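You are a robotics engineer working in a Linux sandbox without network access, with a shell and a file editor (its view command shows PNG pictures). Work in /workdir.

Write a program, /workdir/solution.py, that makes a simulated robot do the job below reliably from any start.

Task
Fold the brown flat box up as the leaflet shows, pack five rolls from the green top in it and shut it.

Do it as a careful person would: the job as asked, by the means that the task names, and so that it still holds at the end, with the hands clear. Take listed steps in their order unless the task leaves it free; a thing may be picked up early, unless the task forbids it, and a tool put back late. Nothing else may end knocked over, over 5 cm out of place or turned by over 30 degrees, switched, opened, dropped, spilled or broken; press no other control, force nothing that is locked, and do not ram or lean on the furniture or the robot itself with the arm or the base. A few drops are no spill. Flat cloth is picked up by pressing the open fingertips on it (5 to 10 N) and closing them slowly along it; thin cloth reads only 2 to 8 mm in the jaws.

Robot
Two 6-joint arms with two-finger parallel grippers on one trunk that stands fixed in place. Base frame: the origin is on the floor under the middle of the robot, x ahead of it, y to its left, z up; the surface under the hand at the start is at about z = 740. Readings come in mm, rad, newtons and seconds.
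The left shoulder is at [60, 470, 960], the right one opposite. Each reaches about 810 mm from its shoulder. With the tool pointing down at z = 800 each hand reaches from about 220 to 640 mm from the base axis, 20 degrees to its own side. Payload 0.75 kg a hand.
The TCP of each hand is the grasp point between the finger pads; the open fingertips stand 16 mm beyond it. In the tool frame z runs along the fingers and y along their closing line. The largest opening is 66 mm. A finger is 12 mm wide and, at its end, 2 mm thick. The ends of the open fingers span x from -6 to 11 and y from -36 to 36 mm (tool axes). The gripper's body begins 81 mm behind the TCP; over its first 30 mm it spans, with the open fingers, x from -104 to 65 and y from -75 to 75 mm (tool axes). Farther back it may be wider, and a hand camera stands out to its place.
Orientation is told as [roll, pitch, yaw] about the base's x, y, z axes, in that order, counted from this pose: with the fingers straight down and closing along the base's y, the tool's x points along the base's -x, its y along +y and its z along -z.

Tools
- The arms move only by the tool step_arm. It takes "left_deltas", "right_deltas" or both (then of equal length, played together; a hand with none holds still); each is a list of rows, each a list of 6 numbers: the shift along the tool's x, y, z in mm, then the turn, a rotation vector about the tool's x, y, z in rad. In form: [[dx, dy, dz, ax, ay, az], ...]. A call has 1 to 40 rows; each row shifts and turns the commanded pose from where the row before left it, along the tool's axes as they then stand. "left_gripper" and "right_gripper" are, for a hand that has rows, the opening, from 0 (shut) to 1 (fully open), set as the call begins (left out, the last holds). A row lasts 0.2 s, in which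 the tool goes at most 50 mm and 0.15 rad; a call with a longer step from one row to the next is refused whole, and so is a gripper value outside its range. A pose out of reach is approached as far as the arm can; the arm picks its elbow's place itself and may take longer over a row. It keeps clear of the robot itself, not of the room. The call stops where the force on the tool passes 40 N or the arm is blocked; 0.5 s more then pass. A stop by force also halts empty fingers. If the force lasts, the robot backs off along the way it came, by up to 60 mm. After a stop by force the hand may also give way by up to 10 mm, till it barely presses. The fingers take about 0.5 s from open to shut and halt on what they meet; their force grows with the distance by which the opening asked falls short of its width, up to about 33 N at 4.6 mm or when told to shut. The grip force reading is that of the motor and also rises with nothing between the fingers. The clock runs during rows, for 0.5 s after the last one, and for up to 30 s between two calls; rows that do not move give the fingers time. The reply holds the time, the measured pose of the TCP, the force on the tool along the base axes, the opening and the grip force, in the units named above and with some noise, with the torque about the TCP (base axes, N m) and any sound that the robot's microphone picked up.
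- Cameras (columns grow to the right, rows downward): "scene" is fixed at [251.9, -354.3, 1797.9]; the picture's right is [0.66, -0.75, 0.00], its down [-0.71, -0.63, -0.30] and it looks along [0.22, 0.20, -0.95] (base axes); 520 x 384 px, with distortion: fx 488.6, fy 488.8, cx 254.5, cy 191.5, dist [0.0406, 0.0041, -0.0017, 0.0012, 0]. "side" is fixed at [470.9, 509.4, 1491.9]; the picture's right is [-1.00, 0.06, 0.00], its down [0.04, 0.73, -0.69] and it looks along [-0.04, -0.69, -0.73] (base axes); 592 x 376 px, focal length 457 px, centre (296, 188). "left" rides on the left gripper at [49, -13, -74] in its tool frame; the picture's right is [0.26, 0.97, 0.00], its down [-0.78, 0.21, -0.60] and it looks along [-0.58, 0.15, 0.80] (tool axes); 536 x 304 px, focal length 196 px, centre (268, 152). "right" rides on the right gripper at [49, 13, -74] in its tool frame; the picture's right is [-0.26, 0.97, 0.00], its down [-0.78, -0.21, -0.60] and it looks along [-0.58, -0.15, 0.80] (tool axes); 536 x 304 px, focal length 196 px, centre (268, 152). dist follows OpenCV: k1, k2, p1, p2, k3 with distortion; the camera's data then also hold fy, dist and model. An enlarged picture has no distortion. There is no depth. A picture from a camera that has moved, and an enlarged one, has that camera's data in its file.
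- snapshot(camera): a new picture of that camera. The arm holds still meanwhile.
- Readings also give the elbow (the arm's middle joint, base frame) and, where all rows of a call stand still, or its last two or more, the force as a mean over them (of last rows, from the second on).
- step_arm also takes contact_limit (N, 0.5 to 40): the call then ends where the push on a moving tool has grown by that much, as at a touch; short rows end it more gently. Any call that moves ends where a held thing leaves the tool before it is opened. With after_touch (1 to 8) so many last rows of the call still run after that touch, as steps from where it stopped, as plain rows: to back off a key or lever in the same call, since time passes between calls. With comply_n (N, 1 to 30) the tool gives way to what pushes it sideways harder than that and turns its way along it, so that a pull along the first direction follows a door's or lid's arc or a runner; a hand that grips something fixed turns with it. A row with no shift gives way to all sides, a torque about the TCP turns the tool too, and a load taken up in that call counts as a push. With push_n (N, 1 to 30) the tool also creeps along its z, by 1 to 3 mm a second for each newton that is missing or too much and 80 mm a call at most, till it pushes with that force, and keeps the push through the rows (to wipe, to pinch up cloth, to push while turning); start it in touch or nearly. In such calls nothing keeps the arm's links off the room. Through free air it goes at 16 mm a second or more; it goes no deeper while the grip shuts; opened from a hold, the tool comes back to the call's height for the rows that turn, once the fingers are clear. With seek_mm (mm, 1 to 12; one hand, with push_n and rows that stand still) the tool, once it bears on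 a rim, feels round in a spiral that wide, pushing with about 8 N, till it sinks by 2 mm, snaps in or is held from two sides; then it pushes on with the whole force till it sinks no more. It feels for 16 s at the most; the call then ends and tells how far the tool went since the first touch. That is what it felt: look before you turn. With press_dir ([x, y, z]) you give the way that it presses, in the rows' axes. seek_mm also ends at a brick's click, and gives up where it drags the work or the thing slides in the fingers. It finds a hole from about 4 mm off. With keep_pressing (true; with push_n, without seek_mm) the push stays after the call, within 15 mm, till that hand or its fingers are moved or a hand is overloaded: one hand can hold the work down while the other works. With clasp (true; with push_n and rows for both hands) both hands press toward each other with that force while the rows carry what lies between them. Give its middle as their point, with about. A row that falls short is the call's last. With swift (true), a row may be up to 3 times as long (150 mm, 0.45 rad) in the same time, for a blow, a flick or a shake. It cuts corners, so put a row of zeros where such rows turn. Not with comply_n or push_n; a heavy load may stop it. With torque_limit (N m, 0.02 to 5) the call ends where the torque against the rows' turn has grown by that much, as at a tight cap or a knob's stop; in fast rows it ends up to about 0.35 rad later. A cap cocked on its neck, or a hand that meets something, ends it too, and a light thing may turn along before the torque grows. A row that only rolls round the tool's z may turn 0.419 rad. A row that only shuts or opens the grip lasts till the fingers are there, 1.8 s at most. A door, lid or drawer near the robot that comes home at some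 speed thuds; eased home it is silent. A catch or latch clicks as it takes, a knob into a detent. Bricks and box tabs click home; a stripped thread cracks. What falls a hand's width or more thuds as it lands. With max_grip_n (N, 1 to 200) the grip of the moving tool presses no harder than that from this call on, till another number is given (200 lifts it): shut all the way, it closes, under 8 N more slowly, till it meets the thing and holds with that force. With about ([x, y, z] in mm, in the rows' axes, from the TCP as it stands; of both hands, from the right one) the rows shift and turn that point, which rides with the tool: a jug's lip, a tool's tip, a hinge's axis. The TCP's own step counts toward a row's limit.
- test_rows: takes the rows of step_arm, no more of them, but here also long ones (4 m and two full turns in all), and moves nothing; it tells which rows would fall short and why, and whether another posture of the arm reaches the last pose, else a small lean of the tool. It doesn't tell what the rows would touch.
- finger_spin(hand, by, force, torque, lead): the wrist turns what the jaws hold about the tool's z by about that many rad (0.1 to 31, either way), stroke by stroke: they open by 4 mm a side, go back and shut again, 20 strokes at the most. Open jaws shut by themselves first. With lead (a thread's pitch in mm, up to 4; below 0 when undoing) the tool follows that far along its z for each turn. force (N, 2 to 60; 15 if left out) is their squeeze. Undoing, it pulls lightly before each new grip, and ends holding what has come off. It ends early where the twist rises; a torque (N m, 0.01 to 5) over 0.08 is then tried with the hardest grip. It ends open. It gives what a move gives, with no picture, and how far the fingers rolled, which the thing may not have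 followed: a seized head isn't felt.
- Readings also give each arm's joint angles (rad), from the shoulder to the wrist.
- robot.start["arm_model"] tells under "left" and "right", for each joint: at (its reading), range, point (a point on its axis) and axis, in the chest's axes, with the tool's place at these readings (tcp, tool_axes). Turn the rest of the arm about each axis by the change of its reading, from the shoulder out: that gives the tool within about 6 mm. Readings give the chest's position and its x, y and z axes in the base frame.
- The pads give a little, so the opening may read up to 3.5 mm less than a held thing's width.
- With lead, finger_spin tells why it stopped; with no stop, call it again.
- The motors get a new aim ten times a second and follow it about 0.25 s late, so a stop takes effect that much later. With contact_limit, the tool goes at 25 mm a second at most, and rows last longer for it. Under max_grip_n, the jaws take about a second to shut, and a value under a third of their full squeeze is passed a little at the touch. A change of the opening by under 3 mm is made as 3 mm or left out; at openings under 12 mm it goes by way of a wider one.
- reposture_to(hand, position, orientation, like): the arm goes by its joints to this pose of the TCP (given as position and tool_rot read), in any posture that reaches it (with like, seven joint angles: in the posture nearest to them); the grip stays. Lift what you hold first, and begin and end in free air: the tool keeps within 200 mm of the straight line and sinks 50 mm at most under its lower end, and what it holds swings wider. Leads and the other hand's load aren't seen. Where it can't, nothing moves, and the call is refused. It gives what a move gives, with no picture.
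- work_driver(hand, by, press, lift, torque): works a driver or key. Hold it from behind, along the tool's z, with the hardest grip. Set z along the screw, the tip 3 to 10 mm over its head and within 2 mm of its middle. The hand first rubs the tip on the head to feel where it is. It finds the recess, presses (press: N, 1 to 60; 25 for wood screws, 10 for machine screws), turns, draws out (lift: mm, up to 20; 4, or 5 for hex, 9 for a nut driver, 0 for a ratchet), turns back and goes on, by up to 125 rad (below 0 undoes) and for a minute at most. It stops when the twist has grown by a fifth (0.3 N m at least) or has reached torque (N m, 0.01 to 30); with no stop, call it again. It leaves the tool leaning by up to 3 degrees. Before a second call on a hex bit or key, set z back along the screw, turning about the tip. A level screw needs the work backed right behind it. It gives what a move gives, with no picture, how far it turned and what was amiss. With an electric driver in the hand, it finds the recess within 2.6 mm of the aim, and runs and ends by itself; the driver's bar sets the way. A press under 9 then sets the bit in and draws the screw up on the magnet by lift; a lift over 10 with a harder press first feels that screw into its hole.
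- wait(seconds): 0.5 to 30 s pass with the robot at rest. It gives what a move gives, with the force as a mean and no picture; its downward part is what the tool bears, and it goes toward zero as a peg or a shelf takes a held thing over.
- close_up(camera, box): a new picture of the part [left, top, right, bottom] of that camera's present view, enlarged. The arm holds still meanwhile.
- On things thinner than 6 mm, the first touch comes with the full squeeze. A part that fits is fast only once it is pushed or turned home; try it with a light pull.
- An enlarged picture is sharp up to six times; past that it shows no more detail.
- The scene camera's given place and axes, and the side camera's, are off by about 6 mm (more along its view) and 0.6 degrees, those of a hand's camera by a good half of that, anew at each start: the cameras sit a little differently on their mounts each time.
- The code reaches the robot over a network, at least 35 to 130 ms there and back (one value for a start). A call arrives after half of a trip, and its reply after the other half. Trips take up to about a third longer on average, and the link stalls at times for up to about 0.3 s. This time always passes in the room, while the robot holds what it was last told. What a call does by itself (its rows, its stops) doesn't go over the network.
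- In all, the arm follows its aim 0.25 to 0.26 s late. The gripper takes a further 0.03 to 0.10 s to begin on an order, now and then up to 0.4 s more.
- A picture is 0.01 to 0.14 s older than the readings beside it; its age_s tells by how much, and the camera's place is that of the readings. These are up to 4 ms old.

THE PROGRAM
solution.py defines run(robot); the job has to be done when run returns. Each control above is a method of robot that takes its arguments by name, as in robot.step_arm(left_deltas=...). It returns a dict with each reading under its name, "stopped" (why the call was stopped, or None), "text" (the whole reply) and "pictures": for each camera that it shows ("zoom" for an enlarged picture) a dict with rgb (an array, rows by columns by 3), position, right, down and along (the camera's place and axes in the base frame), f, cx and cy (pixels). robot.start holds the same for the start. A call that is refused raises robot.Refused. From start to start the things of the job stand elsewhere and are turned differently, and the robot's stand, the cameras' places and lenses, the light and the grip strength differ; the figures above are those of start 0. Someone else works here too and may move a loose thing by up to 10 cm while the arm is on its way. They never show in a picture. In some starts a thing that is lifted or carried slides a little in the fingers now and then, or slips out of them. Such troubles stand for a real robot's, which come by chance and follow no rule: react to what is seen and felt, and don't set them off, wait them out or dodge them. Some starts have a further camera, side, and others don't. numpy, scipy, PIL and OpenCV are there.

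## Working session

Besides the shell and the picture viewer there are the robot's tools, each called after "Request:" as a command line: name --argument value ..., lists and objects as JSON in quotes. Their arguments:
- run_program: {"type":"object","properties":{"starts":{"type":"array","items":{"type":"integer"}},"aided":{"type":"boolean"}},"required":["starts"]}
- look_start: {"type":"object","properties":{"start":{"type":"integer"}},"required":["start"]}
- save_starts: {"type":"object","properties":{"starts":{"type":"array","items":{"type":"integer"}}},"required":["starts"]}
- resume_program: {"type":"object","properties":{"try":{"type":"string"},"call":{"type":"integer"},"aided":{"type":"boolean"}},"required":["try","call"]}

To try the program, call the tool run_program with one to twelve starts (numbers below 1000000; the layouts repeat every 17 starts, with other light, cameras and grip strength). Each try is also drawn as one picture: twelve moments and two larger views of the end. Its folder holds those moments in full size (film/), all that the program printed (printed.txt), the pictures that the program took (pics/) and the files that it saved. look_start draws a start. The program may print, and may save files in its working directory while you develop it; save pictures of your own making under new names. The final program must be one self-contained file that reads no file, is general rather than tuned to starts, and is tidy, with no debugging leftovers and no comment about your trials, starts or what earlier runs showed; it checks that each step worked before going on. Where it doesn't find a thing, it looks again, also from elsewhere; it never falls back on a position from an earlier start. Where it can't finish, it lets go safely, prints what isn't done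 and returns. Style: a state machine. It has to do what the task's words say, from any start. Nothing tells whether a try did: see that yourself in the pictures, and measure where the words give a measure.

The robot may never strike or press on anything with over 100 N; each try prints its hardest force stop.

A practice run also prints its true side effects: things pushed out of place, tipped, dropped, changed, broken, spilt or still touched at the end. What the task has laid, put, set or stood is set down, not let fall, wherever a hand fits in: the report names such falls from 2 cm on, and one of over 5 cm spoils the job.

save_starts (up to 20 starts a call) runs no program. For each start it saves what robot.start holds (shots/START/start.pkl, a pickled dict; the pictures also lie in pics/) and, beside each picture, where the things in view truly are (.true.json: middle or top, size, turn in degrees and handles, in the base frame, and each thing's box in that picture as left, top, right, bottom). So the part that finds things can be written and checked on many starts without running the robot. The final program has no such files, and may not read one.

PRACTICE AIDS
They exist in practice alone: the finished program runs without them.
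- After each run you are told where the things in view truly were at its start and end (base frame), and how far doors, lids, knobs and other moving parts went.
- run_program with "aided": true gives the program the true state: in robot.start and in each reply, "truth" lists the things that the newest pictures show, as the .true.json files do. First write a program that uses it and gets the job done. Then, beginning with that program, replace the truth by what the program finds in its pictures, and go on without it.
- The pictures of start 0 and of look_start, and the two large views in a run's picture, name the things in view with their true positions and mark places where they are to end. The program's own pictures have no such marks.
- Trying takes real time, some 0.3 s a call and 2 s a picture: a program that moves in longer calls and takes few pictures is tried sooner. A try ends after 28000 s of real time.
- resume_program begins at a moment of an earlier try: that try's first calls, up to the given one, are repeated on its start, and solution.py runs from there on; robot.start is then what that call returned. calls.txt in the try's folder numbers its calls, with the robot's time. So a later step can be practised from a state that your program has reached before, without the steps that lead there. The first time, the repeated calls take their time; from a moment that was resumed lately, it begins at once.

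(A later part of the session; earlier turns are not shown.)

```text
truly, at the start (base frame, mm): brown flat box middle [448.0, -245.0, 741.0], turned -153.0 degrees; roll middle [291.0, 26.0, 750.0], turned -94.0 degrees; brown flat box inside top [449.0, -246.0, 743.0], turned -153.0 degrees; roll middle [322.0, 142.0, 750.0], turned -15.0 degrees; roll middle [461.0, 38.0, 750.0], turned -16.0 degrees; roll middle [487.0, 123.0, 750.0], turned 118.0 degrees; roll middle [460.0, 256.0, 750.0], turned 69.0 degrees; brown flat box front wall middle [399.0, -148.0, 741.0], turned to -0.0 degrees (shut 90.0, open 0.0); brown flat box wall top middle [385.0, -122.0, 741.0], turned to -0.0 degrees (shut 90.0, open 0.0); brown flat box inner wall middle [372.0, -96.0, 741.0], turned to -0.0 degrees (shut 90.0, open 0.0); brown flat box right front ear middle [281.0, -210.0, 741.0], turned to -0.0 degrees (shut 90.0, open 0.0); brown flat box right side middle [330.0, -306.0, 741.0], turned to 0.0 degrees (shut 90.0, open 0.0); brown flat box left front ear middle [517.0, -88.0, 741.0], turned to -0.0 degrees (shut 90.0, open 0.0); brown flat box left side middle [567.0, -184.0, 741.0], turned to 0.0 degrees (shut 90.0, open 0.0); brown flat box back wall middle [498.0, -341.0, 741.0], turned to -0.0 degrees (shut 90.0, open 0.0); brown flat box right back ear middle [379.0, -401.0, 741.0], turned to 0.0 degrees (shut 90.0, open 0.0)
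truly, at the end (base frame, mm): brown flat box middle [401.0, 56.0, 741.0], turned -179.0 degrees; roll middle [450.0, 88.0, 753.0], turned -58.0 degrees; brown flat box inside top [401.0, 55.0, 743.0], turned -179.0 degrees; roll middle [352.0, 93.0, 753.0], turned 68.0 degrees; roll middle [449.0, 14.0, 753.0], turned -60.0 degrees; roll middle [401.0, 54.0, 753.0], turned -36.0 degrees; roll middle [354.0, 12.0, 753.0], turned 10.0 degrees; hinge pin middle [389.0, 672.0, 759.0], turned -90.0 degrees; hinge pin middle [427.0, 672.0, 759.0], turned -90.0 degrees; brown flat box wall top middle [400.0, 135.0, 795.0], turned to 87.5 degrees (shut 90.0, open 0.0); brown flat box right front ear middle [323.0, 134.0, 768.0], turned to 89.6 degrees (shut 90.0, open 0.0); hinge pin middle [465.0, 672.0, 759.0], turned -90.0 degrees; brown flat box front wall middle [400.0, 138.0, 768.0], turned to 89.5 degrees (shut 90.0, open 0.0); pin rest middle [445.0, 675.0, 750.0], turned -90.0 degrees; brown flat box inner wall middle [400.0, 131.0, 769.0], turned to 91.7 degrees (shut 90.0, open 0.0); brown flat box lid flap middle [400.0, 127.0, 767.0], turned to 85.6 degrees (shut 90.0, open 0.0)
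truly, parts that move: brown flat box front wall turns from 90 (shut) to 0 (open) degrees: -0 at the start, -0.2 to 91.8 on the way, 89.5 at the end; brown flat box wall top turns from 90 (shut) to 0 (open) degrees: -0 at the start, -0.2 to 98.6 on the way, 87.5 at the end; brown flat box inner wall turns from 90 (shut) to 0 (open) degrees: -0 at the start, -1.3 to 111.2 on the way, 91.7 at the end; brown flat box right front ear turns from 90 (shut) to 0 (open) degrees: -0 at the start, -16 to 171.5 on the way, 89.6 at the end; brown flat box right side turns from 90 (shut) to 0 (open) degrees: 0 at the start, 0 to 143.8 on the way, 89.6 at the end; brown flat box left front ear turns from 90 (shut) to 0 (open) degrees: -0 at the start, -12.5 to 172 on the way, 89.6 at the end; brown flat box left side turns from 90 (shut) to 0 (open) degrees: 0 at the start, 0 to 140.3 on the way, 89.3 at the end; brown flat box back wall turns from 90 (shut) to 0 (open) degrees: -0 at the start, -0.5 to 90.5 on the way, 87.7 at the end
The box is folded, packed with five rolls and shut.

start 464: the program ran to its end; ended at 1460 s after 925 calls; force stops 0; side effects: none; picture: runs/174_start464/film.png
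truly, at the start (base frame, mm): brown flat box middle [481.0, -305.0, 741.0], turned -163.0 degrees; roll middle [437.0, -16.0, 750.0], turned 14.0 degrees; brown flat box inside top [481.0, -306.0, 743.0], turned -163.0 degrees; roll middle [361.0, -34.0, 750.0], turned -86.0 degrees; roll middle [390.0, 119.0, 750.0], turned -11.0 degrees; roll middle [506.0, 76.0, 750.0], turned 55.0 degrees; roll middle [592.0, -81.0, 750.0], turned 110.0 degrees; brown flat box right side middle [353.0, -344.0, 741.0], turned to 0.0 degrees (shut 90.0, open 0.0); brown flat box front wall middle [449.0, -201.0, 741.0], turned to -0.0 degrees (shut 90.0, open 0.0); brown flat box right front ear middle [322.0, -241.0, 741.0], turned to -0.0 degrees (shut 90.0, open 0.0); brown flat box wall top middle [440.0, -172.0, 741.0], turned to -0.0 degrees (shut 90.0, open 0.0); brown flat box inner wall middle [431.0, -144.0, 741.0], turned to -0.0 degrees (shut 90.0, open 0.0); brown flat box back wall middle [512.0, -408.0, 741.0], turned to -0.0 degrees (shut 90.0, open 0.0); brown flat box right back ear middle [385.0, -446.0, 741.0], turned to 0.0 degrees (shut 90.0, open 0.0); brown flat box left side middle [608.0, -265.0, 741.0], turned to 0.0 degrees (shut 90.0, open 0.0); brown flat box left front ear middle [576.0, -163.0, 741.0], turned to -0.0 degrees (shut 90.0, open 0.0)
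truly, at the end (base frame, mm): brown flat box middle [404.0, 33.0, 741.0], turned -179.0 degrees; roll middle [405.0, 28.0, 753.0], turned 95.0 degrees; brown flat box inside top [404.0, 32.0, 743.0], turned -179.0 degrees; roll middle [357.0, -13.0, 753.0], turned -23.0 degrees; roll middle [453.0, 72.0, 753.0], turned 162.0 degrees; roll middle [355.0, 72.0, 753.0], turned 95.0 degrees; roll middle [452.0, -10.0, 753.0], turned -44.0 degrees; hinge pin middle [389.0, 522.0, 759.0], turned -90.0 degrees; hinge pin middle [427.0, 522.0, 759.0], turned -90.0 degrees; hinge pin middle [465.0, 522.0, 759.0], turned -90.0 degrees; pin rest middle [445.0, 525.0, 750.0], turned -90.0 degrees; hinge pin middle [503.0, 522.0, 759.0], turned -90.0 degrees; brown flat box wall top middle [403.0, 112.0, 795.0], turned to 87.8 degrees (shut 90.0, open 0.0); brown flat box right front ear middle [326.0, 111.0, 768.0], turned to 89.6 degrees (shut 90.0, open 0.0); brown flat box front wall middle [403.0, 115.0, 768.0], turned to 89.5 degrees (shut 90.0, open 0.0); brown flat box inner wall middle [403.0, 108.0, 769.0], turned to 91.5 degrees (shut 90.0, open 0.0)
truly, parts that move: brown flat box right side turns from 90 (shut) to 0 (open) degrees: 0 at the start, 0 to 131.9 on the way, 89.7 at the end; brown flat box front wall turns from 90 (shut) to 0 (open) degrees: -0 at the start, -0.4 to 91.6 on the way, 89.5 at the end; brown flat box right front ear turns from 90 (shut) to 0 (open) degrees: -0 at the start, -1.4 to 167.7 on the way, 89.6 at the end; brown flat box wall top turns from 90 (shut) to 0 (open) degrees: -0 at the start, -0.1 to 98.5 on the way, 87.8 at the end; brown flat box inner wall turns from 90 (shut) to 0 (open) degrees: -0 at the start, -1.4 to 111.4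 on the way, 91.5 at the end; brown flat box back wall turns from 90 (shut) to 0 (open) degrees: -0 at the start, -0.4 to 90.5 on the way, 87.8 at the end; brown flat box right back ear turns from 90 (shut) to 0 (open) degrees: 0 at the start, -1.4 to 167.8 on the way, 89.5 at the end; brown flat box left side turns from 90 (shut) to 0 (open) degrees: 0 at the start, 0 to 139.7 on the way, 89.7 at the end
Setback in putting the rolls aside: the roll is not in the jaws
The box is folded, packed with five rolls and shut.

start 465: the program ran to its end; ended at 1351 s after 875 calls; force stops 0; side effects: none; picture: runs/174_start465/film.png
truly, at the start (base frame, mm): brown flat box middle [450.0, -174.0, 741.0], turned 171.0 degrees; roll middle [397.0, 75.0, 750.0], turned -90.0 degrees; brown flat box inside top [449.0, -176.0, 743.0], turned 171.0 degrees; roll middle [610.0, 74.0, 750.0], turned 110.0 degrees; roll middle [544.0, 189.0, 750.0], turned 81.0 degrees; roll middle [440.0, 222.0, 750.0], turned -47.0 degrees; roll middle [495.0, 76.0, 750.0], turned 17.0 degrees; brown flat box right side middle [318.0, -153.0, 741.0], turned to 0.0 degrees (shut 90.0, open 0.0); brown flat box right front ear middle [335.0, -47.0, 741.0], turned to -0.0 degrees (shut 90.0, open 0.0); brown flat box right back ear middle [301.0, -259.0, 741.0], turned to 0.0 degrees (shut 90.0, open 0.0); brown flat box front wall middle [467.0, -68.0, 741.0], turned to -0.0 degrees (shut 90.0, open 0.0); brown flat box wall top middle [472.0, -38.0, 741.0], turned to -0.0 degrees (shut 90.0, open 0.0); brown flat box inner wall middle [476.0, -9.0, 741.0], turned to -0.0 degrees (shut 90.0, open 0.0); brown flat box back wall middle [432.0, -281.0, 741.0],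 turned to -0.0 degrees (shut 90.0, open 0.0); brown flat box right lid wing middle [294.0, -367.0, 741.0], turned to 0.0 degrees (shut 90.0, open 0.0); brown flat box left side middle [581.0, -196.0, 741.0], turned to 0.0 degrees (shut 90.0, open 0.0)
truly, at the end (base frame, mm): brown flat box middle [401.0, 43.0, 741.0], turned 180.0 degrees; roll middle [351.0, 0.0, 753.0], turned -62.0 degrees; brown flat box inside top [401.0, 41.0, 743.0], turned 180.0 degrees; roll middle [352.0, 81.0, 753.0], turned -104.0 degrees; roll middle [450.0, 80.0, 753.0], turned 56.0 degrees; roll middle [448.0, -3.0, 753.0], turned 19.0 degrees; roll middle [402.0, 41.0, 753.0], turned -21.0 degrees; hinge pin middle [439.0, 622.0, 759.0], turned -90.0 degrees; hinge pin middle [477.0, 622.0, 759.0], turned -90.0 degrees; hinge pin middle [515.0, 622.0, 759.0], turned -90.0 degrees; pin rest middle [495.0, 625.0, 750.0], turned -90.0 degrees; brown flat box wall top middle [401.0, 121.0, 795.0], turned to 88.8 degrees (shut 90.0, open 0.0); brown flat box right front ear middle [324.0, 122.0, 768.0], turned to 89.6 degrees (shut 90.0, open 0.0); brown flat box front wall middle [401.0, 125.0, 768.0], turned to 89.5 degrees (shut 90.0, open 0.0); hinge pin middle [553.0, 622.0, 759.0], turned -90.0 degrees; brown flat box inner wall middle [401.0, 117.0, 769.0], turned to 90.5 degrees (shut 90.0, open 0.0)
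truly, parts that move: brown flat box right side turns from 90 (shut) to 0 (open) degrees: 0 at the start, 0 to 139.7 on the way, 89.7 at the end; brown flat box right front ear turns from 90 (shut) to 0 (open) degrees: -0 at the start, -10.3 to 167.7 on the way, 89.6 at the end; brown flat box right back ear turns from 90 (shut) to 0 (open) degrees: 0 at the start, -10.3 to 168 on the way, 89.5 at the end; brown flat box front wall turns from 90 (shut) to 0 (open) degrees: -0 at the start, -1.3 to 90.6 on the way, 89.5 at the end; brown flat box wall top turns from 90 (shut) to 0 (open) degrees: -0 at the start, -0.1 to 98.6 on the way, 88.8 at the end; brown flat box inner wall turns from 90 (shut) to 0 (open) degrees: -0 at the start, -1.3 to 110.2 on the way, 90.5 at the end; brown flat box back wall turns from 90 (shut) to 0 (open) degrees: -0 at the start, -0.4 to 90.5 on the way, 87.8 at the end; brown flat box right lid wing turns from 90 (shut) to 0 (open) degrees: 0 at the start, 0 to 168.5 on the way, 94.1 at the end
The box is folded, packed with five rolls and shut.

start 466: the program ran to its end; ended at 1487 s after 959 calls; force stops 0; side effects: none; picture: runs/174_start466/film.png
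truly, at the start (base frame, mm): brown flat box middle [447.0, -117.0, 741.0], turned 138.0 degrees; roll middle [539.0, 266.0, 750.0], turned 88.0 degrees; brown flat box inside top [446.0, -119.0, 743.0], turned 138.0 degrees; roll middle [321.0, 251.0, 750.0], turned -20.0 degrees; roll middle [431.0, 160.0, 750.0], turned -4.0 degrees; roll middle [559.0, 164.0, 750.0], turned 111.0 degrees; roll middle [328.0, 173.0, 750.0], turned -90.0 degrees; brown flat box right side middle [349.0, -28.0, 741.0], turned to 0.0 degrees (shut 90.0, open 0.0); brown flat box right back ear middle [276.0, -108.0, 741.0], turned to 0.0 degrees (shut 90.0, open 0.0); brown flat box back wall middle [375.0, -198.0, 741.0], turned to -0.0 degrees (shut 90.0, open 0.0); brown flat box right front ear middle [421.0, 52.0, 741.0], turned to -0.0 degrees (shut 90.0, open 0.0); brown flat box front wall middle [520.0, -37.0, 741.0], turned to -0.0 degrees (shut 90.0, open 0.0); brown flat box right lid wing middle [212.0, -194.0, 741.0], turned to 0.0 degrees (shut 90.0, open 0.0); brown flat box wall top middle [540.0, -15.0, 741.0], turned to -0.0 degrees (shut 90.0, open 0.0); brown flat box lid middle [305.0, -274.0, 741.0], turned to -0.0 degrees (shut 90.0, open 0.0); brown flat box inner wall middle [560.0, 7.0, 741.0], turned to -0.0 degrees (shut 90.0, open 0.0)
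truly, at the end (base frame, mm): brown flat box middle [404.0, 27.0, 741.0], turned -179.0 degrees; roll middle [357.0, -17.0, 753.0], turned 165.0 degrees; brown flat box inside top [405.0, 25.0, 743.0], turned -179.0 degrees; roll middle [356.0, 61.0, 753.0], turned -58.0 degrees; roll middle [455.0, -18.0, 753.0], turned -144.0 degrees; roll middle [453.0, 65.0, 753.0], turned -78.0 degrees; roll middle [405.0, 22.0, 753.0], turned 109.0 degrees; hinge pin middle [388.0, 722.0, 759.0], turned -90.0 degrees; hinge pin middle [426.0, 722.0, 759.0], turned -90.0 degrees; brown flat box wall top middle [404.0, 105.0, 795.0], turned to 86.5 degrees (shut 90.0, open 0.0); brown flat box right front ear middle [326.0, 104.0, 768.0], turned to 89.6 degrees (shut 90.0, open 0.0); hinge pin middle [464.0, 722.0, 759.0], turned -90.0 degrees; brown flat box front wall middle [404.0, 109.0, 768.0], turned to 89.5 degrees (shut 90.0, open 0.0); pin rest middle [445.0, 725.0, 750.0], turned -90.0 degrees; brown flat box inner wall middle [404.0, 102.0, 769.0], turned to 92.7 degrees (shut 90.0, open 0.0); brown flat box lid flap middle [404.0, 97.0, 767.0], turned to 85.4 degrees (shut 90.0, open 0.0)
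truly, parts that move: brown flat box right side turns from 90 (shut) to 0 (open) degrees: 0 at the start, 0 to 138.7 on the way, 89.6 at the end; brown flat box right back ear turns from 90 (shut) to 0 (open) degrees: 0 at the start, -8.7 to 170.5 on the way, 89.5 at the end; brown flat box back wall turns from 90 (shut) to 0 (open) degrees: -0 at the start, -0.5 to 90.5 on the way, 87.7 at the end; brown flat box right front ear turns from 90 (shut) to 0 (open) degrees: -0 at the start, -8.7 to 166.5 on the way, 89.6 at the end; brown flat box front wall turns from 90 (shut) to 0 (open) degrees: -0 at the start, -1.2 to 92.6 on the way, 89.5 at the end; brown flat box right lid wing turns from 90 (shut) to 0 (open) degrees: 0 at the start, 0 to 166.1 on the way, 90.6 at the end; brown flat box wall top turns from 90 (shut) to 0 (open) degrees: -0 at the start, -0.1 to 98.5 on the way, 86.5 at the end; brown flat box lid turns from 90 (shut) to 0 (open) degrees: -0 at the start, -1.9 to 94.4 on the way, 94.4 at the end
The box is folded, packed with five rolls and shut.

start 467: the program ran to its end; ended at 1513 s after 983 calls; force stops 1, the hardest at 40 N; side effects: none; picture: runs/174_start467/film.png
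truly, at the start (base frame, mm): brown flat box middle [388.0, -252.0, 741.0], turned -178.0 degrees; roll middle [541.0, 21.0, 750.0], turned 78.0 degrees; brown flat box inside top [388.0, -254.0, 743.0], turned -178.0 degrees; roll middle [358.0, 151.0, 750.0], turned -65.0 degrees; roll middle [452.0, 35.0, 750.0], turned -12.0 degrees; roll middle [493.0, 163.0, 750.0], turned 92.0 degrees; roll middle [309.0, 36.0, 750.0], turned -82.0 degrees; brown flat box back wall middle [392.0, -360.0, 741.0], turned to -0.0 degrees (shut 90.0, open 0.0); brown flat box left side middle [521.0, -247.0, 741.0], turned to 0.0 degrees (shut 90.0, open 0.0); brown flat box left back ear middle [525.0, -355.0, 741.0], turned to 0.0 degrees (shut 90.0, open 0.0); brown flat box front wall middle [384.0, -144.0, 741.0], turned to -0.0 degrees (shut 90.0, open 0.0); brown flat box left front ear middle [517.0, -140.0, 741.0], turned to -0.0 degrees (shut 90.0, open 0.0); brown flat box right side middle [255.0, -257.0, 741.0], turned to 0.0 degrees (shut 90.0, open 0.0); brown flat box lid middle [395.0, -463.0, 741.0], turned to 0.0 degrees (shut 90.0, open 0.0); brown flat box wall top middle [383.0, -114.0, 741.0], turned to -0.0 degrees (shut 90.0, open 0.0); brown flat box right back ear middle [259.0, -364.0, 741.0], turned to 0.0 degrees (shut 90.0, open 0.0)
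truly, at the end (base frame, mm): brown flat box middle [401.0, 57.0, 741.0], turned -179.0 degrees; roll middle [448.0, 11.0, 753.0], turned 40.0 degrees; brown flat box inside top [401.0, 55.0, 743.0], turned -179.0 degrees; roll middle [351.0, 95.0, 753.0], turned -105.0 degrees; roll middle [353.0, 14.0, 753.0], turned -112.0 degrees; roll middle [448.0, 95.0, 753.0], turned -55.0 degrees; roll middle [393.0, 54.0, 753.0], turned 121.0 degrees; hinge pin middle [427.0, 572.0, 759.0], turned -90.0 degrees; hinge pin middle [465.0, 572.0, 759.0], turned -90.0 degrees; pin rest middle [445.0, 575.0, 750.0], turned -90.0 degrees; hinge pin middle [503.0, 572.0, 759.0], turned -90.0 degrees; brown flat box wall top middle [399.0, 136.0, 795.0], turned to 86.2 degrees (shut 90.0, open 0.0); brown flat box right front ear middle [321.0, 134.0, 768.0], turned to 89.6 degrees (shut 90.0, open 0.0); brown flat box front wall middle [399.0, 139.0, 768.0], turned to 89.5 degrees (shut 90.0, open 0.0); brown flat box inner wall middle [399.0, 132.0, 769.0], turned to 93.1 degrees (shut 90.0, open 0.0); brown flat box lid flap middle [399.0, 127.0, 766.0], turned to 85.1 degrees (shut 90.0, open 0.0)
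truly, parts that move: brown flat box back wall turns from 90 (shut) to 0 (open) degrees: -0 at the start, -0.5 to 90.5 on the way, 87.8 at the end; brown flat box left side turns from 90 (shut) to 0 (open) degrees: 0 at the start, 0 to 140.9 on the way, 89.2 at the end; brown flat box left back ear turns from 90 (shut) to 0 (open) degrees: 0 at the start, -13.2 to 172 on the way, 89.6 at the end; brown flat box front wall turns from 90 (shut) to 0 (open) degrees: -0 at the start, -0.9 to 91.9 on the way, 89.5 at the end; brown flat box left front ear turns from 90 (shut) to 0 (open) degrees: -0 at the start, -13.3 to 170.2 on the way, 89.6 at the end; brown flat box right side turns from 90 (shut) to 0 (open) degrees: 0 at the start, 0 to 139.7 on the way, 89.7 at the end; brown flat box lid turns from 90 (shut) to 0 (open) degrees: 0 at the start, -0.6 to 94.8 on the way, 94.7 at the end; brown flat box wall top turns from 90 (shut) to 0 (open) degrees: -0 at the start, -0.1 to 98.4 on the way, 86.2 at the end
The box is folded, packed with five rolls and shut.

start 468: the program ran to its end; ended at 1462 s after 956 calls; force stops 1, the hardest at 40 N; side effects: none; picture: runs/174_start468/film.png
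truly, at the start (base frame, mm): brown flat box middle [457.0, -232.0, 741.0], turned 165.0 degrees; roll middle [394.0, 25.0, 750.0], turned 20.0 degrees; brown flat box inside top [457.0, -233.0, 743.0], turned 165.0 degrees; roll middle [327.0, 132.0, 750.0], turned 78.0 degrees; roll middle [534.0, 42.0, 750.0], turned 75.0 degrees; roll middle [297.0, -58.0, 750.0], turned -117.0 degrees; roll middle [289.0, 32.0, 750.0], turned -45.0 degrees; brown flat box right side middle [329.0, -197.0, 741.0], turned to 0.0 degrees (shut 90.0, open 0.0); brown flat box right front ear middle [357.0, -93.0, 741.0], turned to -0.0 degrees (shut 90.0, open 0.0); brown flat box front wall middle [486.0, -127.0, 741.0], turned to -0.0 degrees (shut 90.0, open 0.0); brown flat box right back ear middle [300.0, -300.0, 741.0], turned to 0.0 degrees (shut 90.0, open 0.0); brown flat box wall top middle [493.0, -98.0, 741.0], turned to -0.0 degrees (shut 90.0, open 0.0); brown flat box back wall middle [428.0, -336.0, 741.0], turned to -0.0 degrees (shut 90.0, open 0.0); brown flat box inner wall middle [501.0, -70.0, 741.0], turned to -0.0 degrees (shut 90.0, open 0.0); brown flat box left side middle [585.0, -267.0, 741.0], turned to 0.0 degrees (shut 90.0, open 0.0); brown flat box right lid wing middle [282.0, -406.0, 741.0], turned to 0.0 degrees (shut 90.0, open 0.0)
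truly, at the end (base frame, mm): brown flat box middle [395.0, 63.0, 741.0], turned -179.0 degrees; roll middle [345.0, 97.0, 753.0], turned 42.0 degrees; brown flat box inside top [395.0, 62.0, 743.0], turned -179.0 degrees; roll middle [346.0, 15.0, 753.0], turned 30.0 degrees; roll middle [442.0, 20.0, 753.0], turned -73.0 degrees; roll middle [441.0, 101.0, 753.0], turned -16.0 degrees; roll middle [392.0, 62.0, 753.0], turned -56.0 degrees; hinge pin middle [339.0, 572.0, 759.0], turned -90.0 degrees; hinge pin middle [377.0, 572.0, 759.0], turned -90.0 degrees; hinge pin middle [415.0, 572.0, 759.0], turned -90.0 degrees; pin rest middle [395.0, 575.0, 750.0], turned -90.0 degrees; hinge pin middle [453.0, 572.0, 759.0], turned -90.0 degrees; brown flat box wall top middle [394.0, 142.0, 795.0], turned to 87.9 degrees (shut 90.0, open 0.0); brown flat box right front ear middle [316.0, 141.0, 768.0], turned to 89.6 degrees (shut 90.0, open 0.0); brown flat box front wall middle [394.0, 145.0, 768.0], turned to 89.5 degrees (shut 90.0, open 0.0); brown flat box inner wall middle [394.0, 138.0, 769.0], turned to 91.3 degrees (shut 90.0, open 0.0)
truly, parts that move: brown flat box right side turns from 90 (shut) to 0 (open) degrees: 0 at the start, 0 to 142.2 on the way, 89.7 at the end; brown flat box right front ear turns from 90 (shut) to 0 (open) degrees: -0 at the start, -16.4 to 169.3 on the way, 89.6 at the end; brown flat box front wall turns from 90 (shut) to 0 (open) degrees: -0 at the start, -0.2 to 90.6 on the way, 89.5 at the end; brown flat box right back ear turns from 90 (shut) to 0 (open) degrees: 0 at the start, -16.3 to 172 on the way, 89.5 at the end; brown flat box wall top turns from 90 (shut) to 0 (open) degrees: -0 at the start, -0.2 to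 98.6 on the way, 87.9 at the end; brown flat box back wall turns from 90 (shut) to 0 (open) degrees: -0 at the start, -0.4 to 90.5 on the way, 87.8 at the end; brown flat box inner wall turns from 90 (shut) to 0 (open) degrees: -0 at the start, -1.3 to 111.9 on the way, 91.3 at the end; brown flat box left side turns from 90 (shut) to 0 (open) degrees: 0 at the start, 0 to 139.4 on the way, 89.4 at the end
The box is folded, packed with five rolls and shut.

start 469: the program ran to its end; ended at 1421 s after 910 calls; force stops 0; side effects: none; picture: runs/174_start469/film.png
truly, at the start (base frame, mm): brown flat box middle [447.0, -235.0, 741.0], turned -156.0 degrees; roll middle [456.0, 54.0, 750.0], turned -2.0 degrees; brown flat box inside top [448.0, -237.0, 743.0], turned -156.0 degrees; roll middle [445.0, 167.0, 750.0], turned 25.0 degrees; roll middle [316.0, 29.0, 750.0], turned -114.0 degrees; roll middle [349.0, 172.0, 750.0], turned -4.0 degrees; roll middle [530.0, 149.0, 750.0], turned 77.0 degrees; brown flat box right front ear middle [282.0, -190.0, 741.0], turned to -0.0 degrees (shut 90.0, open 0.0); brown flat box inner wall middle [380.0, -82.0, 741.0], turned to -0.0 degrees (shut 90.0, open 0.0); brown flat box wall top middle [392.0, -109.0, 741.0], turned to -0.0 degrees (shut 90.0, open 0.0); brown flat box front wall middle [404.0, -136.0, 741.0], turned to -0.0 degrees (shut 90.0, open 0.0); brown flat box right side middle [325.0, -289.0, 741.0], turned to 0.0 degrees (shut 90.0, open 0.0); brown flat box left front ear middle [526.0, -83.0, 741.0], turned to -0.0 degrees (shut 90.0, open 0.0); brown flat box right back ear middle [368.0, -387.0, 741.0], turned to 0.0 degrees (shut 90.0, open 0.0); brown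 flat box left side middle [569.0, -182.0, 741.0], turned to 0.0 degrees (shut 90.0, open 0.0); brown flat box back wall middle [490.0, -334.0, 741.0], turned to -0.0 degrees (shut 90.0, open 0.0)
truly, at the end (base frame, mm): brown flat box middle [406.0, 24.0, 741.0], turned -179.0 degrees; roll middle [455.0, -20.0, 753.0], turned -43.0 degrees; brown flat box inside top [406.0, 22.0, 743.0], turned -179.0 degrees; roll middle [454.0, 60.0, 753.0], turned 54.0 degrees; roll middle [409.0, 21.0, 753.0], turned 35.0 degrees; roll middle [353.0, 60.0, 753.0], turned -115.0 degrees; roll middle [358.0, -23.0, 753.0], turned 8.0 degrees; hinge pin middle [389.0, 622.0, 759.0], turned -90.0 degrees; pin rest middle [445.0, 625.0, 750.0], turned -90.0 degrees; brown flat box wall top middle [404.0, 102.0, 795.0], turned to 87.7 degrees (shut 90.0, open 0.0); brown flat box right front ear middle [327.0, 101.0, 768.0], turned to 89.6 degrees (shut 90.0, open 0.0); brown flat box front wall middle [404.0, 105.0, 768.0], turned to 89.5 degrees (shut 90.0, open 0.0); brown flat box inner wall middle [404.0, 98.0, 769.0], turned to 91.5 degrees (shut 90.0, open 0.0); brown flat box lid flap middle [405.0, 94.0, 766.0], turned to 85.1 degrees (shut 90.0, open 0.0); brown flat box left front ear middle [482.0, 103.0, 768.0], turned to 89.6 degrees (shut 90.0, open 0.0)
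truly, parts that move: brown flat box right front ear turns from 90 (shut) to 0 (open) degrees: -0 at the start, -5.1 to 169.5 on the way, 89.6 at the end; brown flat box inner wall turns from 90 (shut) to 0 (open) degrees: -0 at the start, -1.3 to 111 on the way, 91.5 at the end; brown flat box wall top turns from 90 (shut) to 0 (open) degrees: -0 at the start, -0.1 to 98.5 on the way, 87.7 at the end; brown flat box front wall turns from 90 (shut) to 0 (open) degrees: -0 at the start, -0.2 to 91.8 on the way, 89.5 at the end; brown flat box right side turns from 90 (shut) to 0 (open) degrees: 0 at the start, 0 to 137.4 on the way, 89.7 at the end; brown flat box left front ear turns from 90 (shut) to 0 (open) degrees: -0 at the start, -9.2 to 171.4 on the way, 89.6 at the end; brown flat box right back ear turns from 90 (shut) to 0 (open) degrees: 0 at the start, -5.1 to 169.4 on the way, 89.5 at the end; brown flat box left side turns from 90 (shut) to 0 (open) degrees: 0 at the start, 0 to 138.9 on the way, 89.4 at the end
Setback in putting the rolls aside: the roll is not in the jaws
The box is folded, packed with five rolls and shut.

start 470: the program ran to its end; ended at 1495 s after 966 calls; force stops 0; side effects: none; picture: runs/174_start470/film.png
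truly, at the start (base frame, mm): brown flat box middle [411.0, -333.0, 741.0], turned -154.0 degrees; roll middle [450.0, 52.0, 750.0], turned 51.0 degrees; brown flat box inside top [411.0, -335.0, 743.0], turned -154.0 degrees; roll middle [335.0, 18.0, 750.0], turned -39.0 degrees; roll middle [332.0, -74.0, 750.0], turned -115.0 degrees; roll middle [564.0, -101.0, 750.0], turned 132.0 degrees; roll middle [453.0, -73.0, 750.0], turned 11.0 degrees; brown flat box inner wall middle [338.0, -182.0, 741.0], turned to -0.0 degrees (shut 90.0, open 0.0); brown flat box front wall middle [364.0, -235.0, 741.0], turned to -0.0 degrees (shut 90.0, open 0.0); brown flat box wall top middle [351.0, -208.0, 741.0], turned to -0.0 degrees (shut 90.0, open 0.0); brown flat box right side middle [291.0, -390.0, 741.0], turned to 0.0 degrees (shut 90.0, open 0.0); brown flat box right front ear middle [244.0, -293.0, 741.0], turned to -0.0 degrees (shut 90.0, open 0.0); brown flat box left front ear middle [484.0, -179.0, 741.0], turned to -0.0 degrees (shut 90.0, open 0.0); brown flat box back wall middle [457.0, -431.0, 741.0], turned to -0.0 degrees (shut 90.0, open 0.0); brown flat box right back ear middle [337.0, -487.0, 741.0], turned to 0.0 degrees (shut 90.0, open 0.0); brown flat box left side middle [531.0, -275.0, 741.0], turned to 0.0 degrees (shut 90.0, open 0.0)
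truly, at the end (base frame, mm): brown flat box middle [396.0, 42.0, 741.0], turned -180.0 degrees; roll middle [396.0, 39.0, 753.0], turned 97.0 degrees; brown flat box inside top [396.0, 41.0, 743.0], turned -180.0 degrees; roll middle [444.0, -3.0, 753.0], turned -71.0 degrees; roll middle [443.0, 79.0, 753.0], turned -26.0 degrees; roll middle [348.0, -3.0, 753.0], turned -141.0 degrees; roll middle [348.0, 78.0, 753.0], turned 117.0 degrees; hinge pin middle [389.0, 472.0, 759.0], turned -90.0 degrees; hinge pin middle [427.0, 472.0, 759.0], turned -90.0 degrees; hinge pin middle [465.0, 472.0, 759.0], turned -90.0 degrees; pin rest middle [445.0, 475.0, 750.0], turned -90.0 degrees; hinge pin middle [503.0, 472.0, 759.0], turned -90.0 degrees; brown flat box wall top middle [395.0, 121.0, 795.0], turned to 86.4 degrees (shut 90.0, open 0.0); brown flat box right front ear middle [318.0, 121.0, 768.0], turned to 89.6 degrees (shut 90.0, open 0.0); brown flat box front wall middle [395.0, 124.0, 768.0], turned to 89.5 degrees (shut 90.0, open 0.0); brown flat box inner wall middle [395.0, 117.0, 769.0], turned to 92.8 degrees (shut 90.0, open 0.0)
truly, parts that move: brown flat box inner wall turns from 90 (shut) to 0 (open) degrees: -0 at the start, -1.5 to 109.4 on the way, 92.8 at the end; brown flat box front wall turns from 90 (shut) to 0 (open) degrees: -0 at the start, -0.7 to 91.3 on the way, 89.5 at the end; brown flat box wall top turns from 90 (shut) to 0 (open) degrees: -0 at the start, -0.2 to 98.5 on the way, 86.4 at the end; brown flat box right side turns from 90 (shut) to 0 (open) degrees: 0 at the start, 0 to 138 on the way, 89.6 at the end; brown flat box right front ear turns from 90 (shut) to 0 (open) degrees: -0 at the start, -7.2 to 166.9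 on the way, 89.6 at the end; brown flat box left front ear turns from 90 (shut) to 0 (open) degrees: -0 at the start, -10.6 to 169.6 on the way, 89.6 at the end; brown flat box back wall turns from 90 (shut) to 0 (open) degrees: -0 at the start, -0.3 to 90.5 on the way, 89.2 at the end; brown flat box right back ear turns from 90 (shut) to 0 (open) degrees: 0 at the start, -7.2 to 166.5 on the way, 89.6 at the end
The box is folded, packed with five rolls and shut.

start 471: the program ran to its end; ended at 1493 s after 971 calls; force stops 1, the hardest at 40 N; side effects: none; picture: runs/174_start471/film.png
truly, at the start (base frame, mm): brown flat box middle [404.0, -220.0, 741.0], turned 168.0 degrees; roll middle [339.0, 84.0, 750.0], turned -14.0 degrees; brown flat box inside top [404.0, -221.0, 743.0], turned 168.0 degrees; roll middle [298.0, -11.0, 750.0], turned -103.0 degrees; roll middle [433.0, 36.0, 750.0], turned 9.0 degrees; roll middle [454.0, 170.0, 750.0], turned 45.0 degrees; roll middle [556.0, 2.0, 750.0], turned 101.0 degrees; brown flat box back wall middle [383.0, -326.0, 741.0], turned to -0.0 degrees (shut 90.0, open 0.0); brown flat box front wall middle [426.0, -113.0, 741.0], turned to -0.0 degrees (shut 90.0, open 0.0); brown flat box left side middle [535.0, -246.0, 741.0], turned to 0.0 degrees (shut 90.0, open 0.0); brown flat box right side middle [274.0, -193.0, 741.0], turned to 0.0 degrees (shut 90.0, open 0.0); brown flat box wall top middle [432.0, -84.0, 741.0], turned to -0.0 degrees (shut 90.0, open 0.0); brown flat box left back ear middle [513.0, -351.0, 741.0], turned to 0.0 degrees (shut 90.0, open 0.0); brown flat box right back ear middle [253.0, -298.0, 741.0], turned to 0.0 degrees (shut 90.0,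 open 0.0); brown flat box inner wall middle [438.0, -55.0, 741.0], turned to -0.0 degrees (shut 90.0, open 0.0); brown flat box left front ear middle [556.0, -141.0, 741.0], turned to -0.0 degrees (shut 90.0, open 0.0)
truly, at the end (base frame, mm): brown flat box middle [395.0, 17.0, 741.0], turned 180.0 degrees; roll middle [347.0, 50.0, 753.0], turned -52.0 degrees; brown flat box inside top [395.0, 15.0, 743.0], turned 180.0 degrees; roll middle [443.0, 55.0, 753.0], turned -31.0 degrees; roll middle [346.0, -25.0, 753.0], turned 76.0 degrees; roll middle [394.0, 13.0, 753.0], turned -23.0 degrees; roll middle [442.0, -29.0, 753.0], turned -15.0 degrees; brown flat box wall top middle [395.0, 96.0, 795.0], turned to 87.3 degrees (shut 90.0, open 0.0); brown flat box right front ear middle [318.0, 96.0, 768.0], turned to 89.6 degrees (shut 90.0, open 0.0); brown flat box front wall middle [395.0, 99.0, 768.0], turned to 89.5 degrees (shut 90.0, open 0.0); brown flat box inner wall middle [395.0, 92.0, 769.0], turned to 91.9 degrees (shut 90.0, open 0.0); brown flat box lid flap middle [395.0, 87.0, 766.0], turned to 85.1 degrees (shut 90.0, open 0.0); brown flat box left front ear middle [472.0, 95.0, 768.0], turned to 89.6 degrees (shut 90.0, open 0.0)
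truly, parts that move: brown flat box back wall turns from 90 (shut) to 0 (open) degrees: -0 at the start, -0.7 to 90.5 on the way, 87.8 at the end; brown flat box front wall turns from 90 (shut) to 0 (open) degrees: -0 at the start, -1.2 to 92.3 on the way, 89.5 at the end; brown flat box left side turns from 90 (shut) to 0 (open) degrees: 0 at the start, 0 to 137.8 on the way, 89.7 at the end; brown flat box right side turns from 90 (shut) to 0 (open) degrees: 0 at the start, 0 to 143.4 on the way, 89.7 at the end; brown flat box wall top turns from 90 (shut) to 0 (open) degrees: -0 at the start, -0.1 to 98.5 on the way, 87.3 at the end; brown flat box left back ear turns from 90 (shut) to 0 (open) degrees: 0 at the start, -7.1 to 172 on the way, 89.5 at the end; brown flat box right back ear turns from 90 (shut) to 0 (open) degrees: 0 at the start, -18.9 to 169.4 on the way, 89.5 at the end; brown flat box inner wall turns from 90 (shut) to 0 (open) degrees: -0 at the start, -1.3 to 110.5 on the way, 91.9 at the end
The box is folded, packed with five rolls and shut.
```

```bash
cd /workdir; cp solution.py solution_174.py; cat ends.py; python3 ends.py 174; ls runs/174_start460 runs/174_start460/film; for s in 460 461 464 467 468 469 471; do echo == $s; cat runs/174_start$s/printed.txt; done; grep -n -i "stop" runs/174_start4{67,68,71}/calls.txt | cut -c1-250 | head -20
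```

```text
import sys,glob,re
from PIL import Image, ImageDraw
ds=sorted(glob.glob(f'runs/{int(sys.argv[1]):03d}_*'))
W,H=400,227
m=Image.new('RGB',(4*W,((len(ds)+1)//2)*H))
for i,d in enumerate(ds):
    f=sorted(glob.glob(d+'/film/*'))[-1]; a=Image.open(f).convert('RGB').resize((W,250)).crop((0,10,W,10+H))
    p=sorted(glob.glob(d+'/pics/*_left.png'),key=lambda s:int(re.search(r'/(\d+)_left',s).group(1)))[-1]; b=Image.open(p).convert('RGB').resize((W,H))
    x,y=(i%2)*2*W,(i//2)*H; m.paste(a,(x,y)); m.paste(b,(x+W,y)); ImageDraw.Draw(m).text((x+3,y+3),d[-12:],fill='yellow')
m.save('tmp/m.png')
runs/174_start460:
calls.txt
film
film.png
pics
printed.txt
solution.py

runs/174_start460/film:
00_0s.png
01_49s.png
02_96s.png
03_150s.png
04_226s.png
05_357s.png
06_547s.png
07_681s.png
08_845s.png
09_1046s.png
10_1286s.png
11_1491s.png
== 460
Setback in putting the rolls aside: stopped in row 5 (right hand): the held thing left the tool; the commanded pose is now the measured one
Setback in packing the rolls: stopped in row 6 (left hand): the held thing left the tool; the commanded pose is now the measured one
The box is folded, packed with five rolls and shut.
== 461
Setback in putting the rolls aside: something is in the fingers' way
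The box is folded, packed with five rolls and shut.
== 464
Setback in putting the rolls aside: the roll is not in the jaws
The box is folded, packed with five rolls and shut.
== 467
The box is folded, packed with five rolls and shut.
== 468
The box is folded, packed with five rolls and shut.
== 469
Setback in putting the rolls aside: the roll is not in the jaws
The box is folded, packed with five rolls and shut.
== 471
The box is folded, packed with five rolls and shut.
```

View /workdir/tmp/m.png

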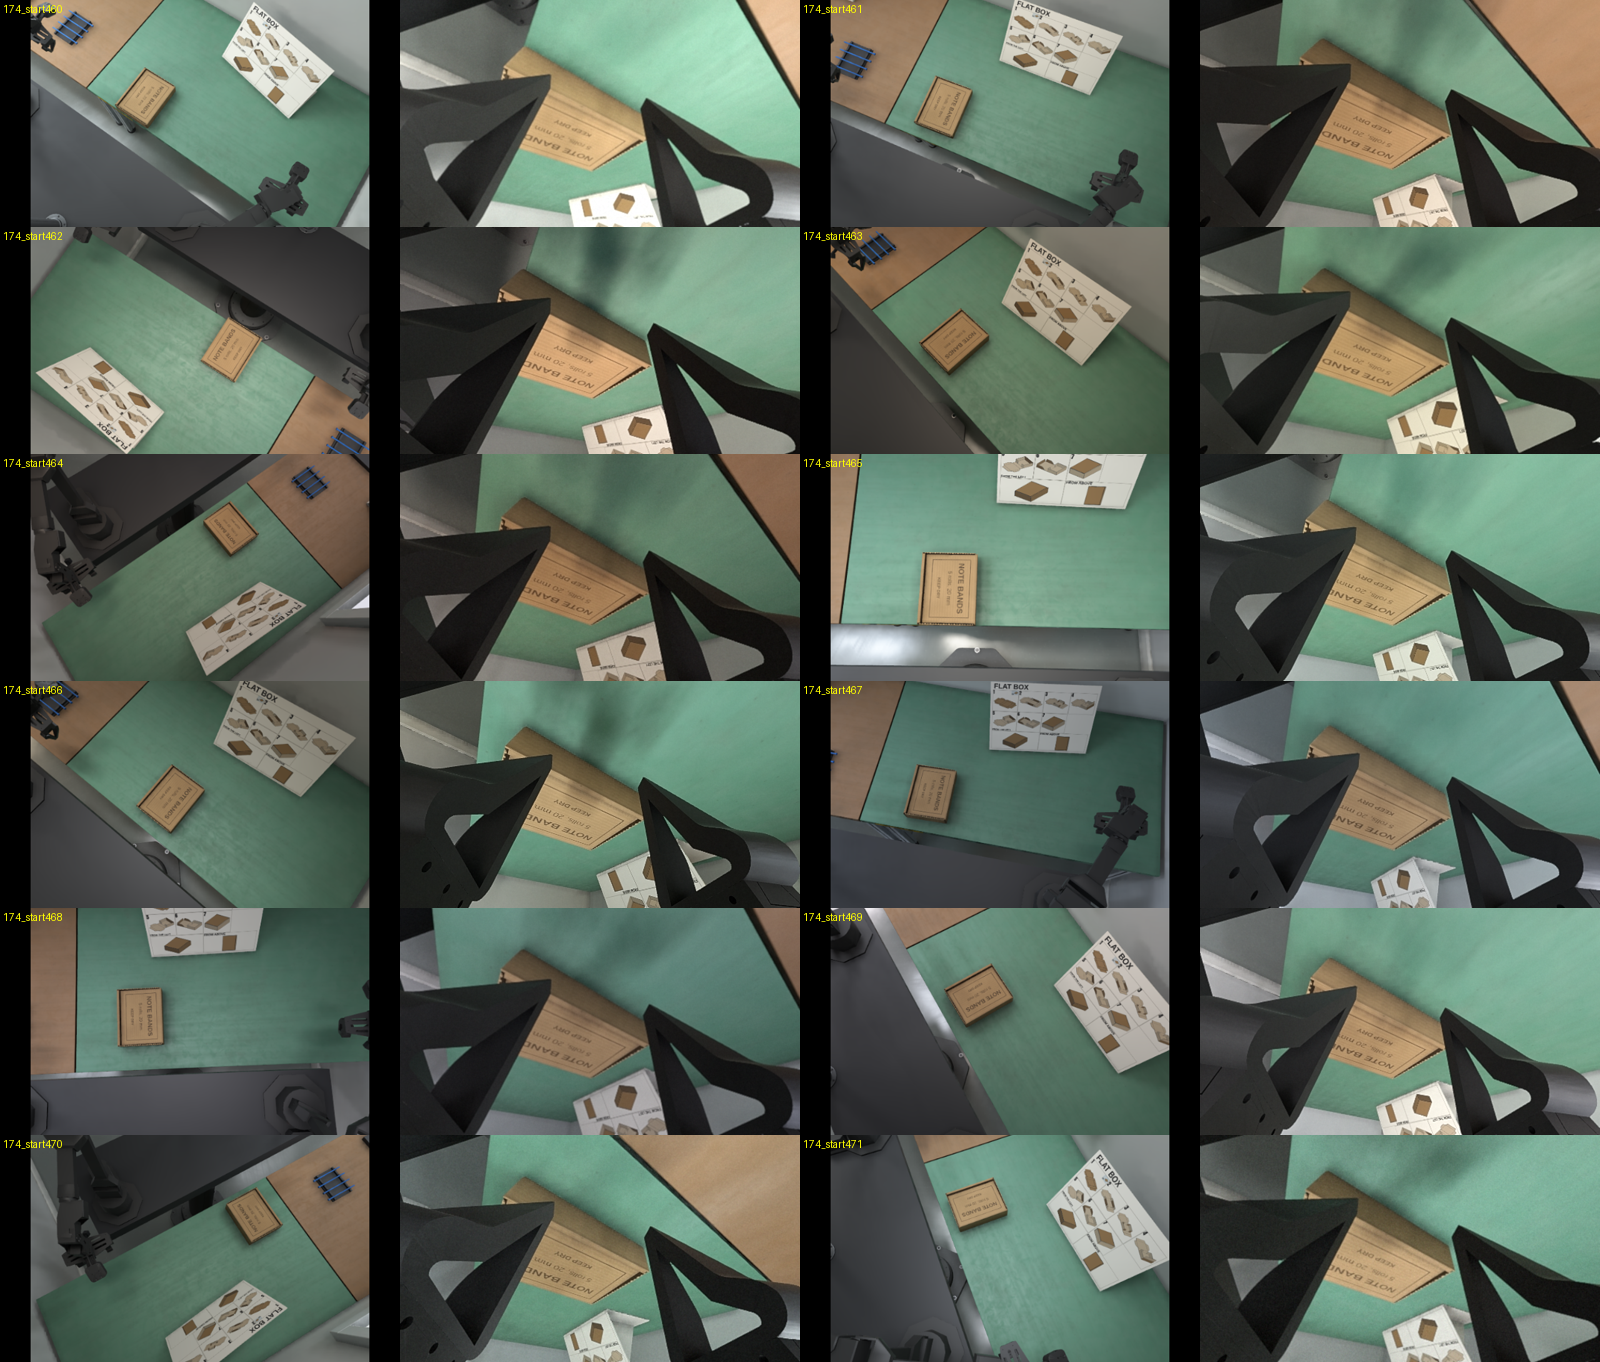

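```bash
cd /workdir; head -3 runs/174_start467/calls.txt | cut -c1-300; for s in 467 468 471; do echo == $s; grep -n -B2 -A1 "reposture" runs/174_start$s/calls.txt | cut -c1-220; done; echo == 460; grep -n -B1 "reposture" runs/174_start460/calls.txt | cut -c1-220; cmp solution.py runs/174_start460/solution.py && echo same file
```

```text
1 3.8 s step_arm
2 7.1 s step_arm
3 7.2 s snapshot
== 467
127-127 201.0 s step_arm
128-128 202.4 s step_arm
129:129 203.2 s reposture_to
130-130 204.6 s step_arm
--
394-394 576.0 s step_arm
395-395 577.7 s step_arm
396:396 578.4 s reposture_to
397-397 579.2 s step_arm
--
524-524 823.4 s step_arm
525-525 824.5 s step_arm
526:526 825.3 s reposture_to
527-527 826.7 s step_arm
528-528 828.7 s step_arm
529:529 829.5 s reposture_to
530-530 830.2 s step_arm
--
615-615 963.7 s step_arm
616-616 965.4 s step_arm
617:617 966.2 s reposture_to
618-618 966.9 s step_arm
--
705-705 1095.4 s step_arm
706-706 1097.7 s step_arm
707:707 1098.5 s reposture_to
708-708 1099.2 s step_arm
--
780-780 1205.3 s step_arm
781-781 1207.2 s step_arm
782:782 1208.0 s reposture_to
783-783 1208.7 s step_arm
--
803-803 1238.5 s step_arm
804-804 1239.9 s step_arm
805:805 1240.7 s reposture_to
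806-806 1241.9 s step_arm
== 468
109-109 168.0 s step_arm
110-110 169.4 s step_arm
111:111 170.2 s reposture_to
112-112 170.9 s step_arm
--
131-131 198.2 s step_arm
132-132 200.8 s step_arm
133:133 201.6 s reposture_to
134-134 202.3 s step_arm
--
232-232 344.8 s step_arm
233-233 347.4 s step_arm
234:234 348.2 s reposture_to
235-235 348.9 s step_arm
--
316-316 468.0 s step_arm
317-317 469.6 s step_arm
318:318 470.3 s reposture_to
319-319 471.1 s step_arm
--
339-339 502.0 s step_arm
340-340 503.9 s step_arm
341:341 504.6 s reposture_to
342-342 505.4 s step_arm
--
472-472 754.0 s step_arm
473-473 755.5 s step_arm
474:474 756.3 s reposture_to
475-475 757.8 s step_arm
476:476 758.5 s reposture_to
477-477 759.3 s step_arm
--
538-538 859.8 s step_arm
539-539 861.0 s step_arm
540:540 861.8 s reposture_to
541-541 862.5 s step_arm
--
630-630 990.5 s step_arm
631-631 993.0 s step_arm
632:632 993.8 s reposture_to
633-633 994.6 s step_arm
--
652-652 1022.6 s step_arm
653-653 1025.3 s step_arm
654:654 1026.1 s reposture_to
655-655 1026.9 s step_arm
--
748-748 1163.5 s step_arm
749-749 1164.5 s step_arm
750:750 1165.3 s reposture_to
751-751 1166.9 s step_arm
752:752 1167.7 s reposture_to
753-753 1168.5 s step_arm
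== 471
109-109 174.1 s step_arm
110-110 175.7 s step_arm
111:111 176.4 s reposture_to
112-112 177.2 s step_arm
--
232-232 342.4 s step_arm
233-233 343.9 s step_arm
234:234 344.7 s reposture_to
235-235 345.4 s step_arm
--
254-254 374.5 s step_arm
255-255 376.1 s step_arm
256:256 376.8 s reposture_to
257-257 377.6 s step_arm
--
362-362 533.5 s step_arm
363-363 534.9 s step_arm
364:364 535.7 s reposture_to
365-365 536.5 s step_arm
--
385-385 568.0 s step_arm
386-386 569.6 s step_arm
387:387 570.4 s reposture_to
388-388 571.3 s step_arm
--
514-514 818.4 s step_arm
515-515 819.8 s step_arm
516:516 820.6 s reposture_to
517-517 821.4 s step_arm
518-518 822.5 s step_arm
519-519 824.0 s step_arm
520:520 824.8 s reposture_to
521-521 825.6 s step_arm
--
583-583 924.4 s step_arm
584-584 925.9 s step_arm
585:585 926.7 s reposture_to
586-586 927.5 s step_arm
--
750-750 1165.0 s step_arm
751-751 1166.6 s step_arm
752:752 1167.4 s reposture_to
753-753 1168.1 s step_arm
--
771-771 1196.4 s step_arm
772-772 1197.7 s step_arm
773:773 1198.4 s reposture_to
774-774 1199.5 s step_arm
775:775 1200.3 s reposture_to
776-776 1201.1 s step_arm
== 460
67-67 102.6 s step_arm
68:68 103.5 s reposture_to
--
143-143 231.7 s step_arm
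144:144 232.5 s reposture_to
--
163-163 262.5 s step_arm
164:164 263.8 s reposture_to
--
243-243 376.2 s step_arm
244:244 377.1 s reposture_to
--
323-323 491.1 s step_arm
324:324 491.8 s reposture_to
--
347-347 527.7 s step_arm
348:348 528.5 s reposture_to
--
480-480 784.5 s step_arm
481:481 785.3 s reposture_to
--
546-546 892.5 s step_arm
547:547 893.3 s reposture_to
--
711-711 1142.6 s step_arm
712:712 1143.4 s reposture_to
--
732-732 1174.0 s step_arm
733:733 1174.8 s reposture_to
--
797-797 1282.2 s step_arm
798:798 1283.0 s reposture_to
same file
```

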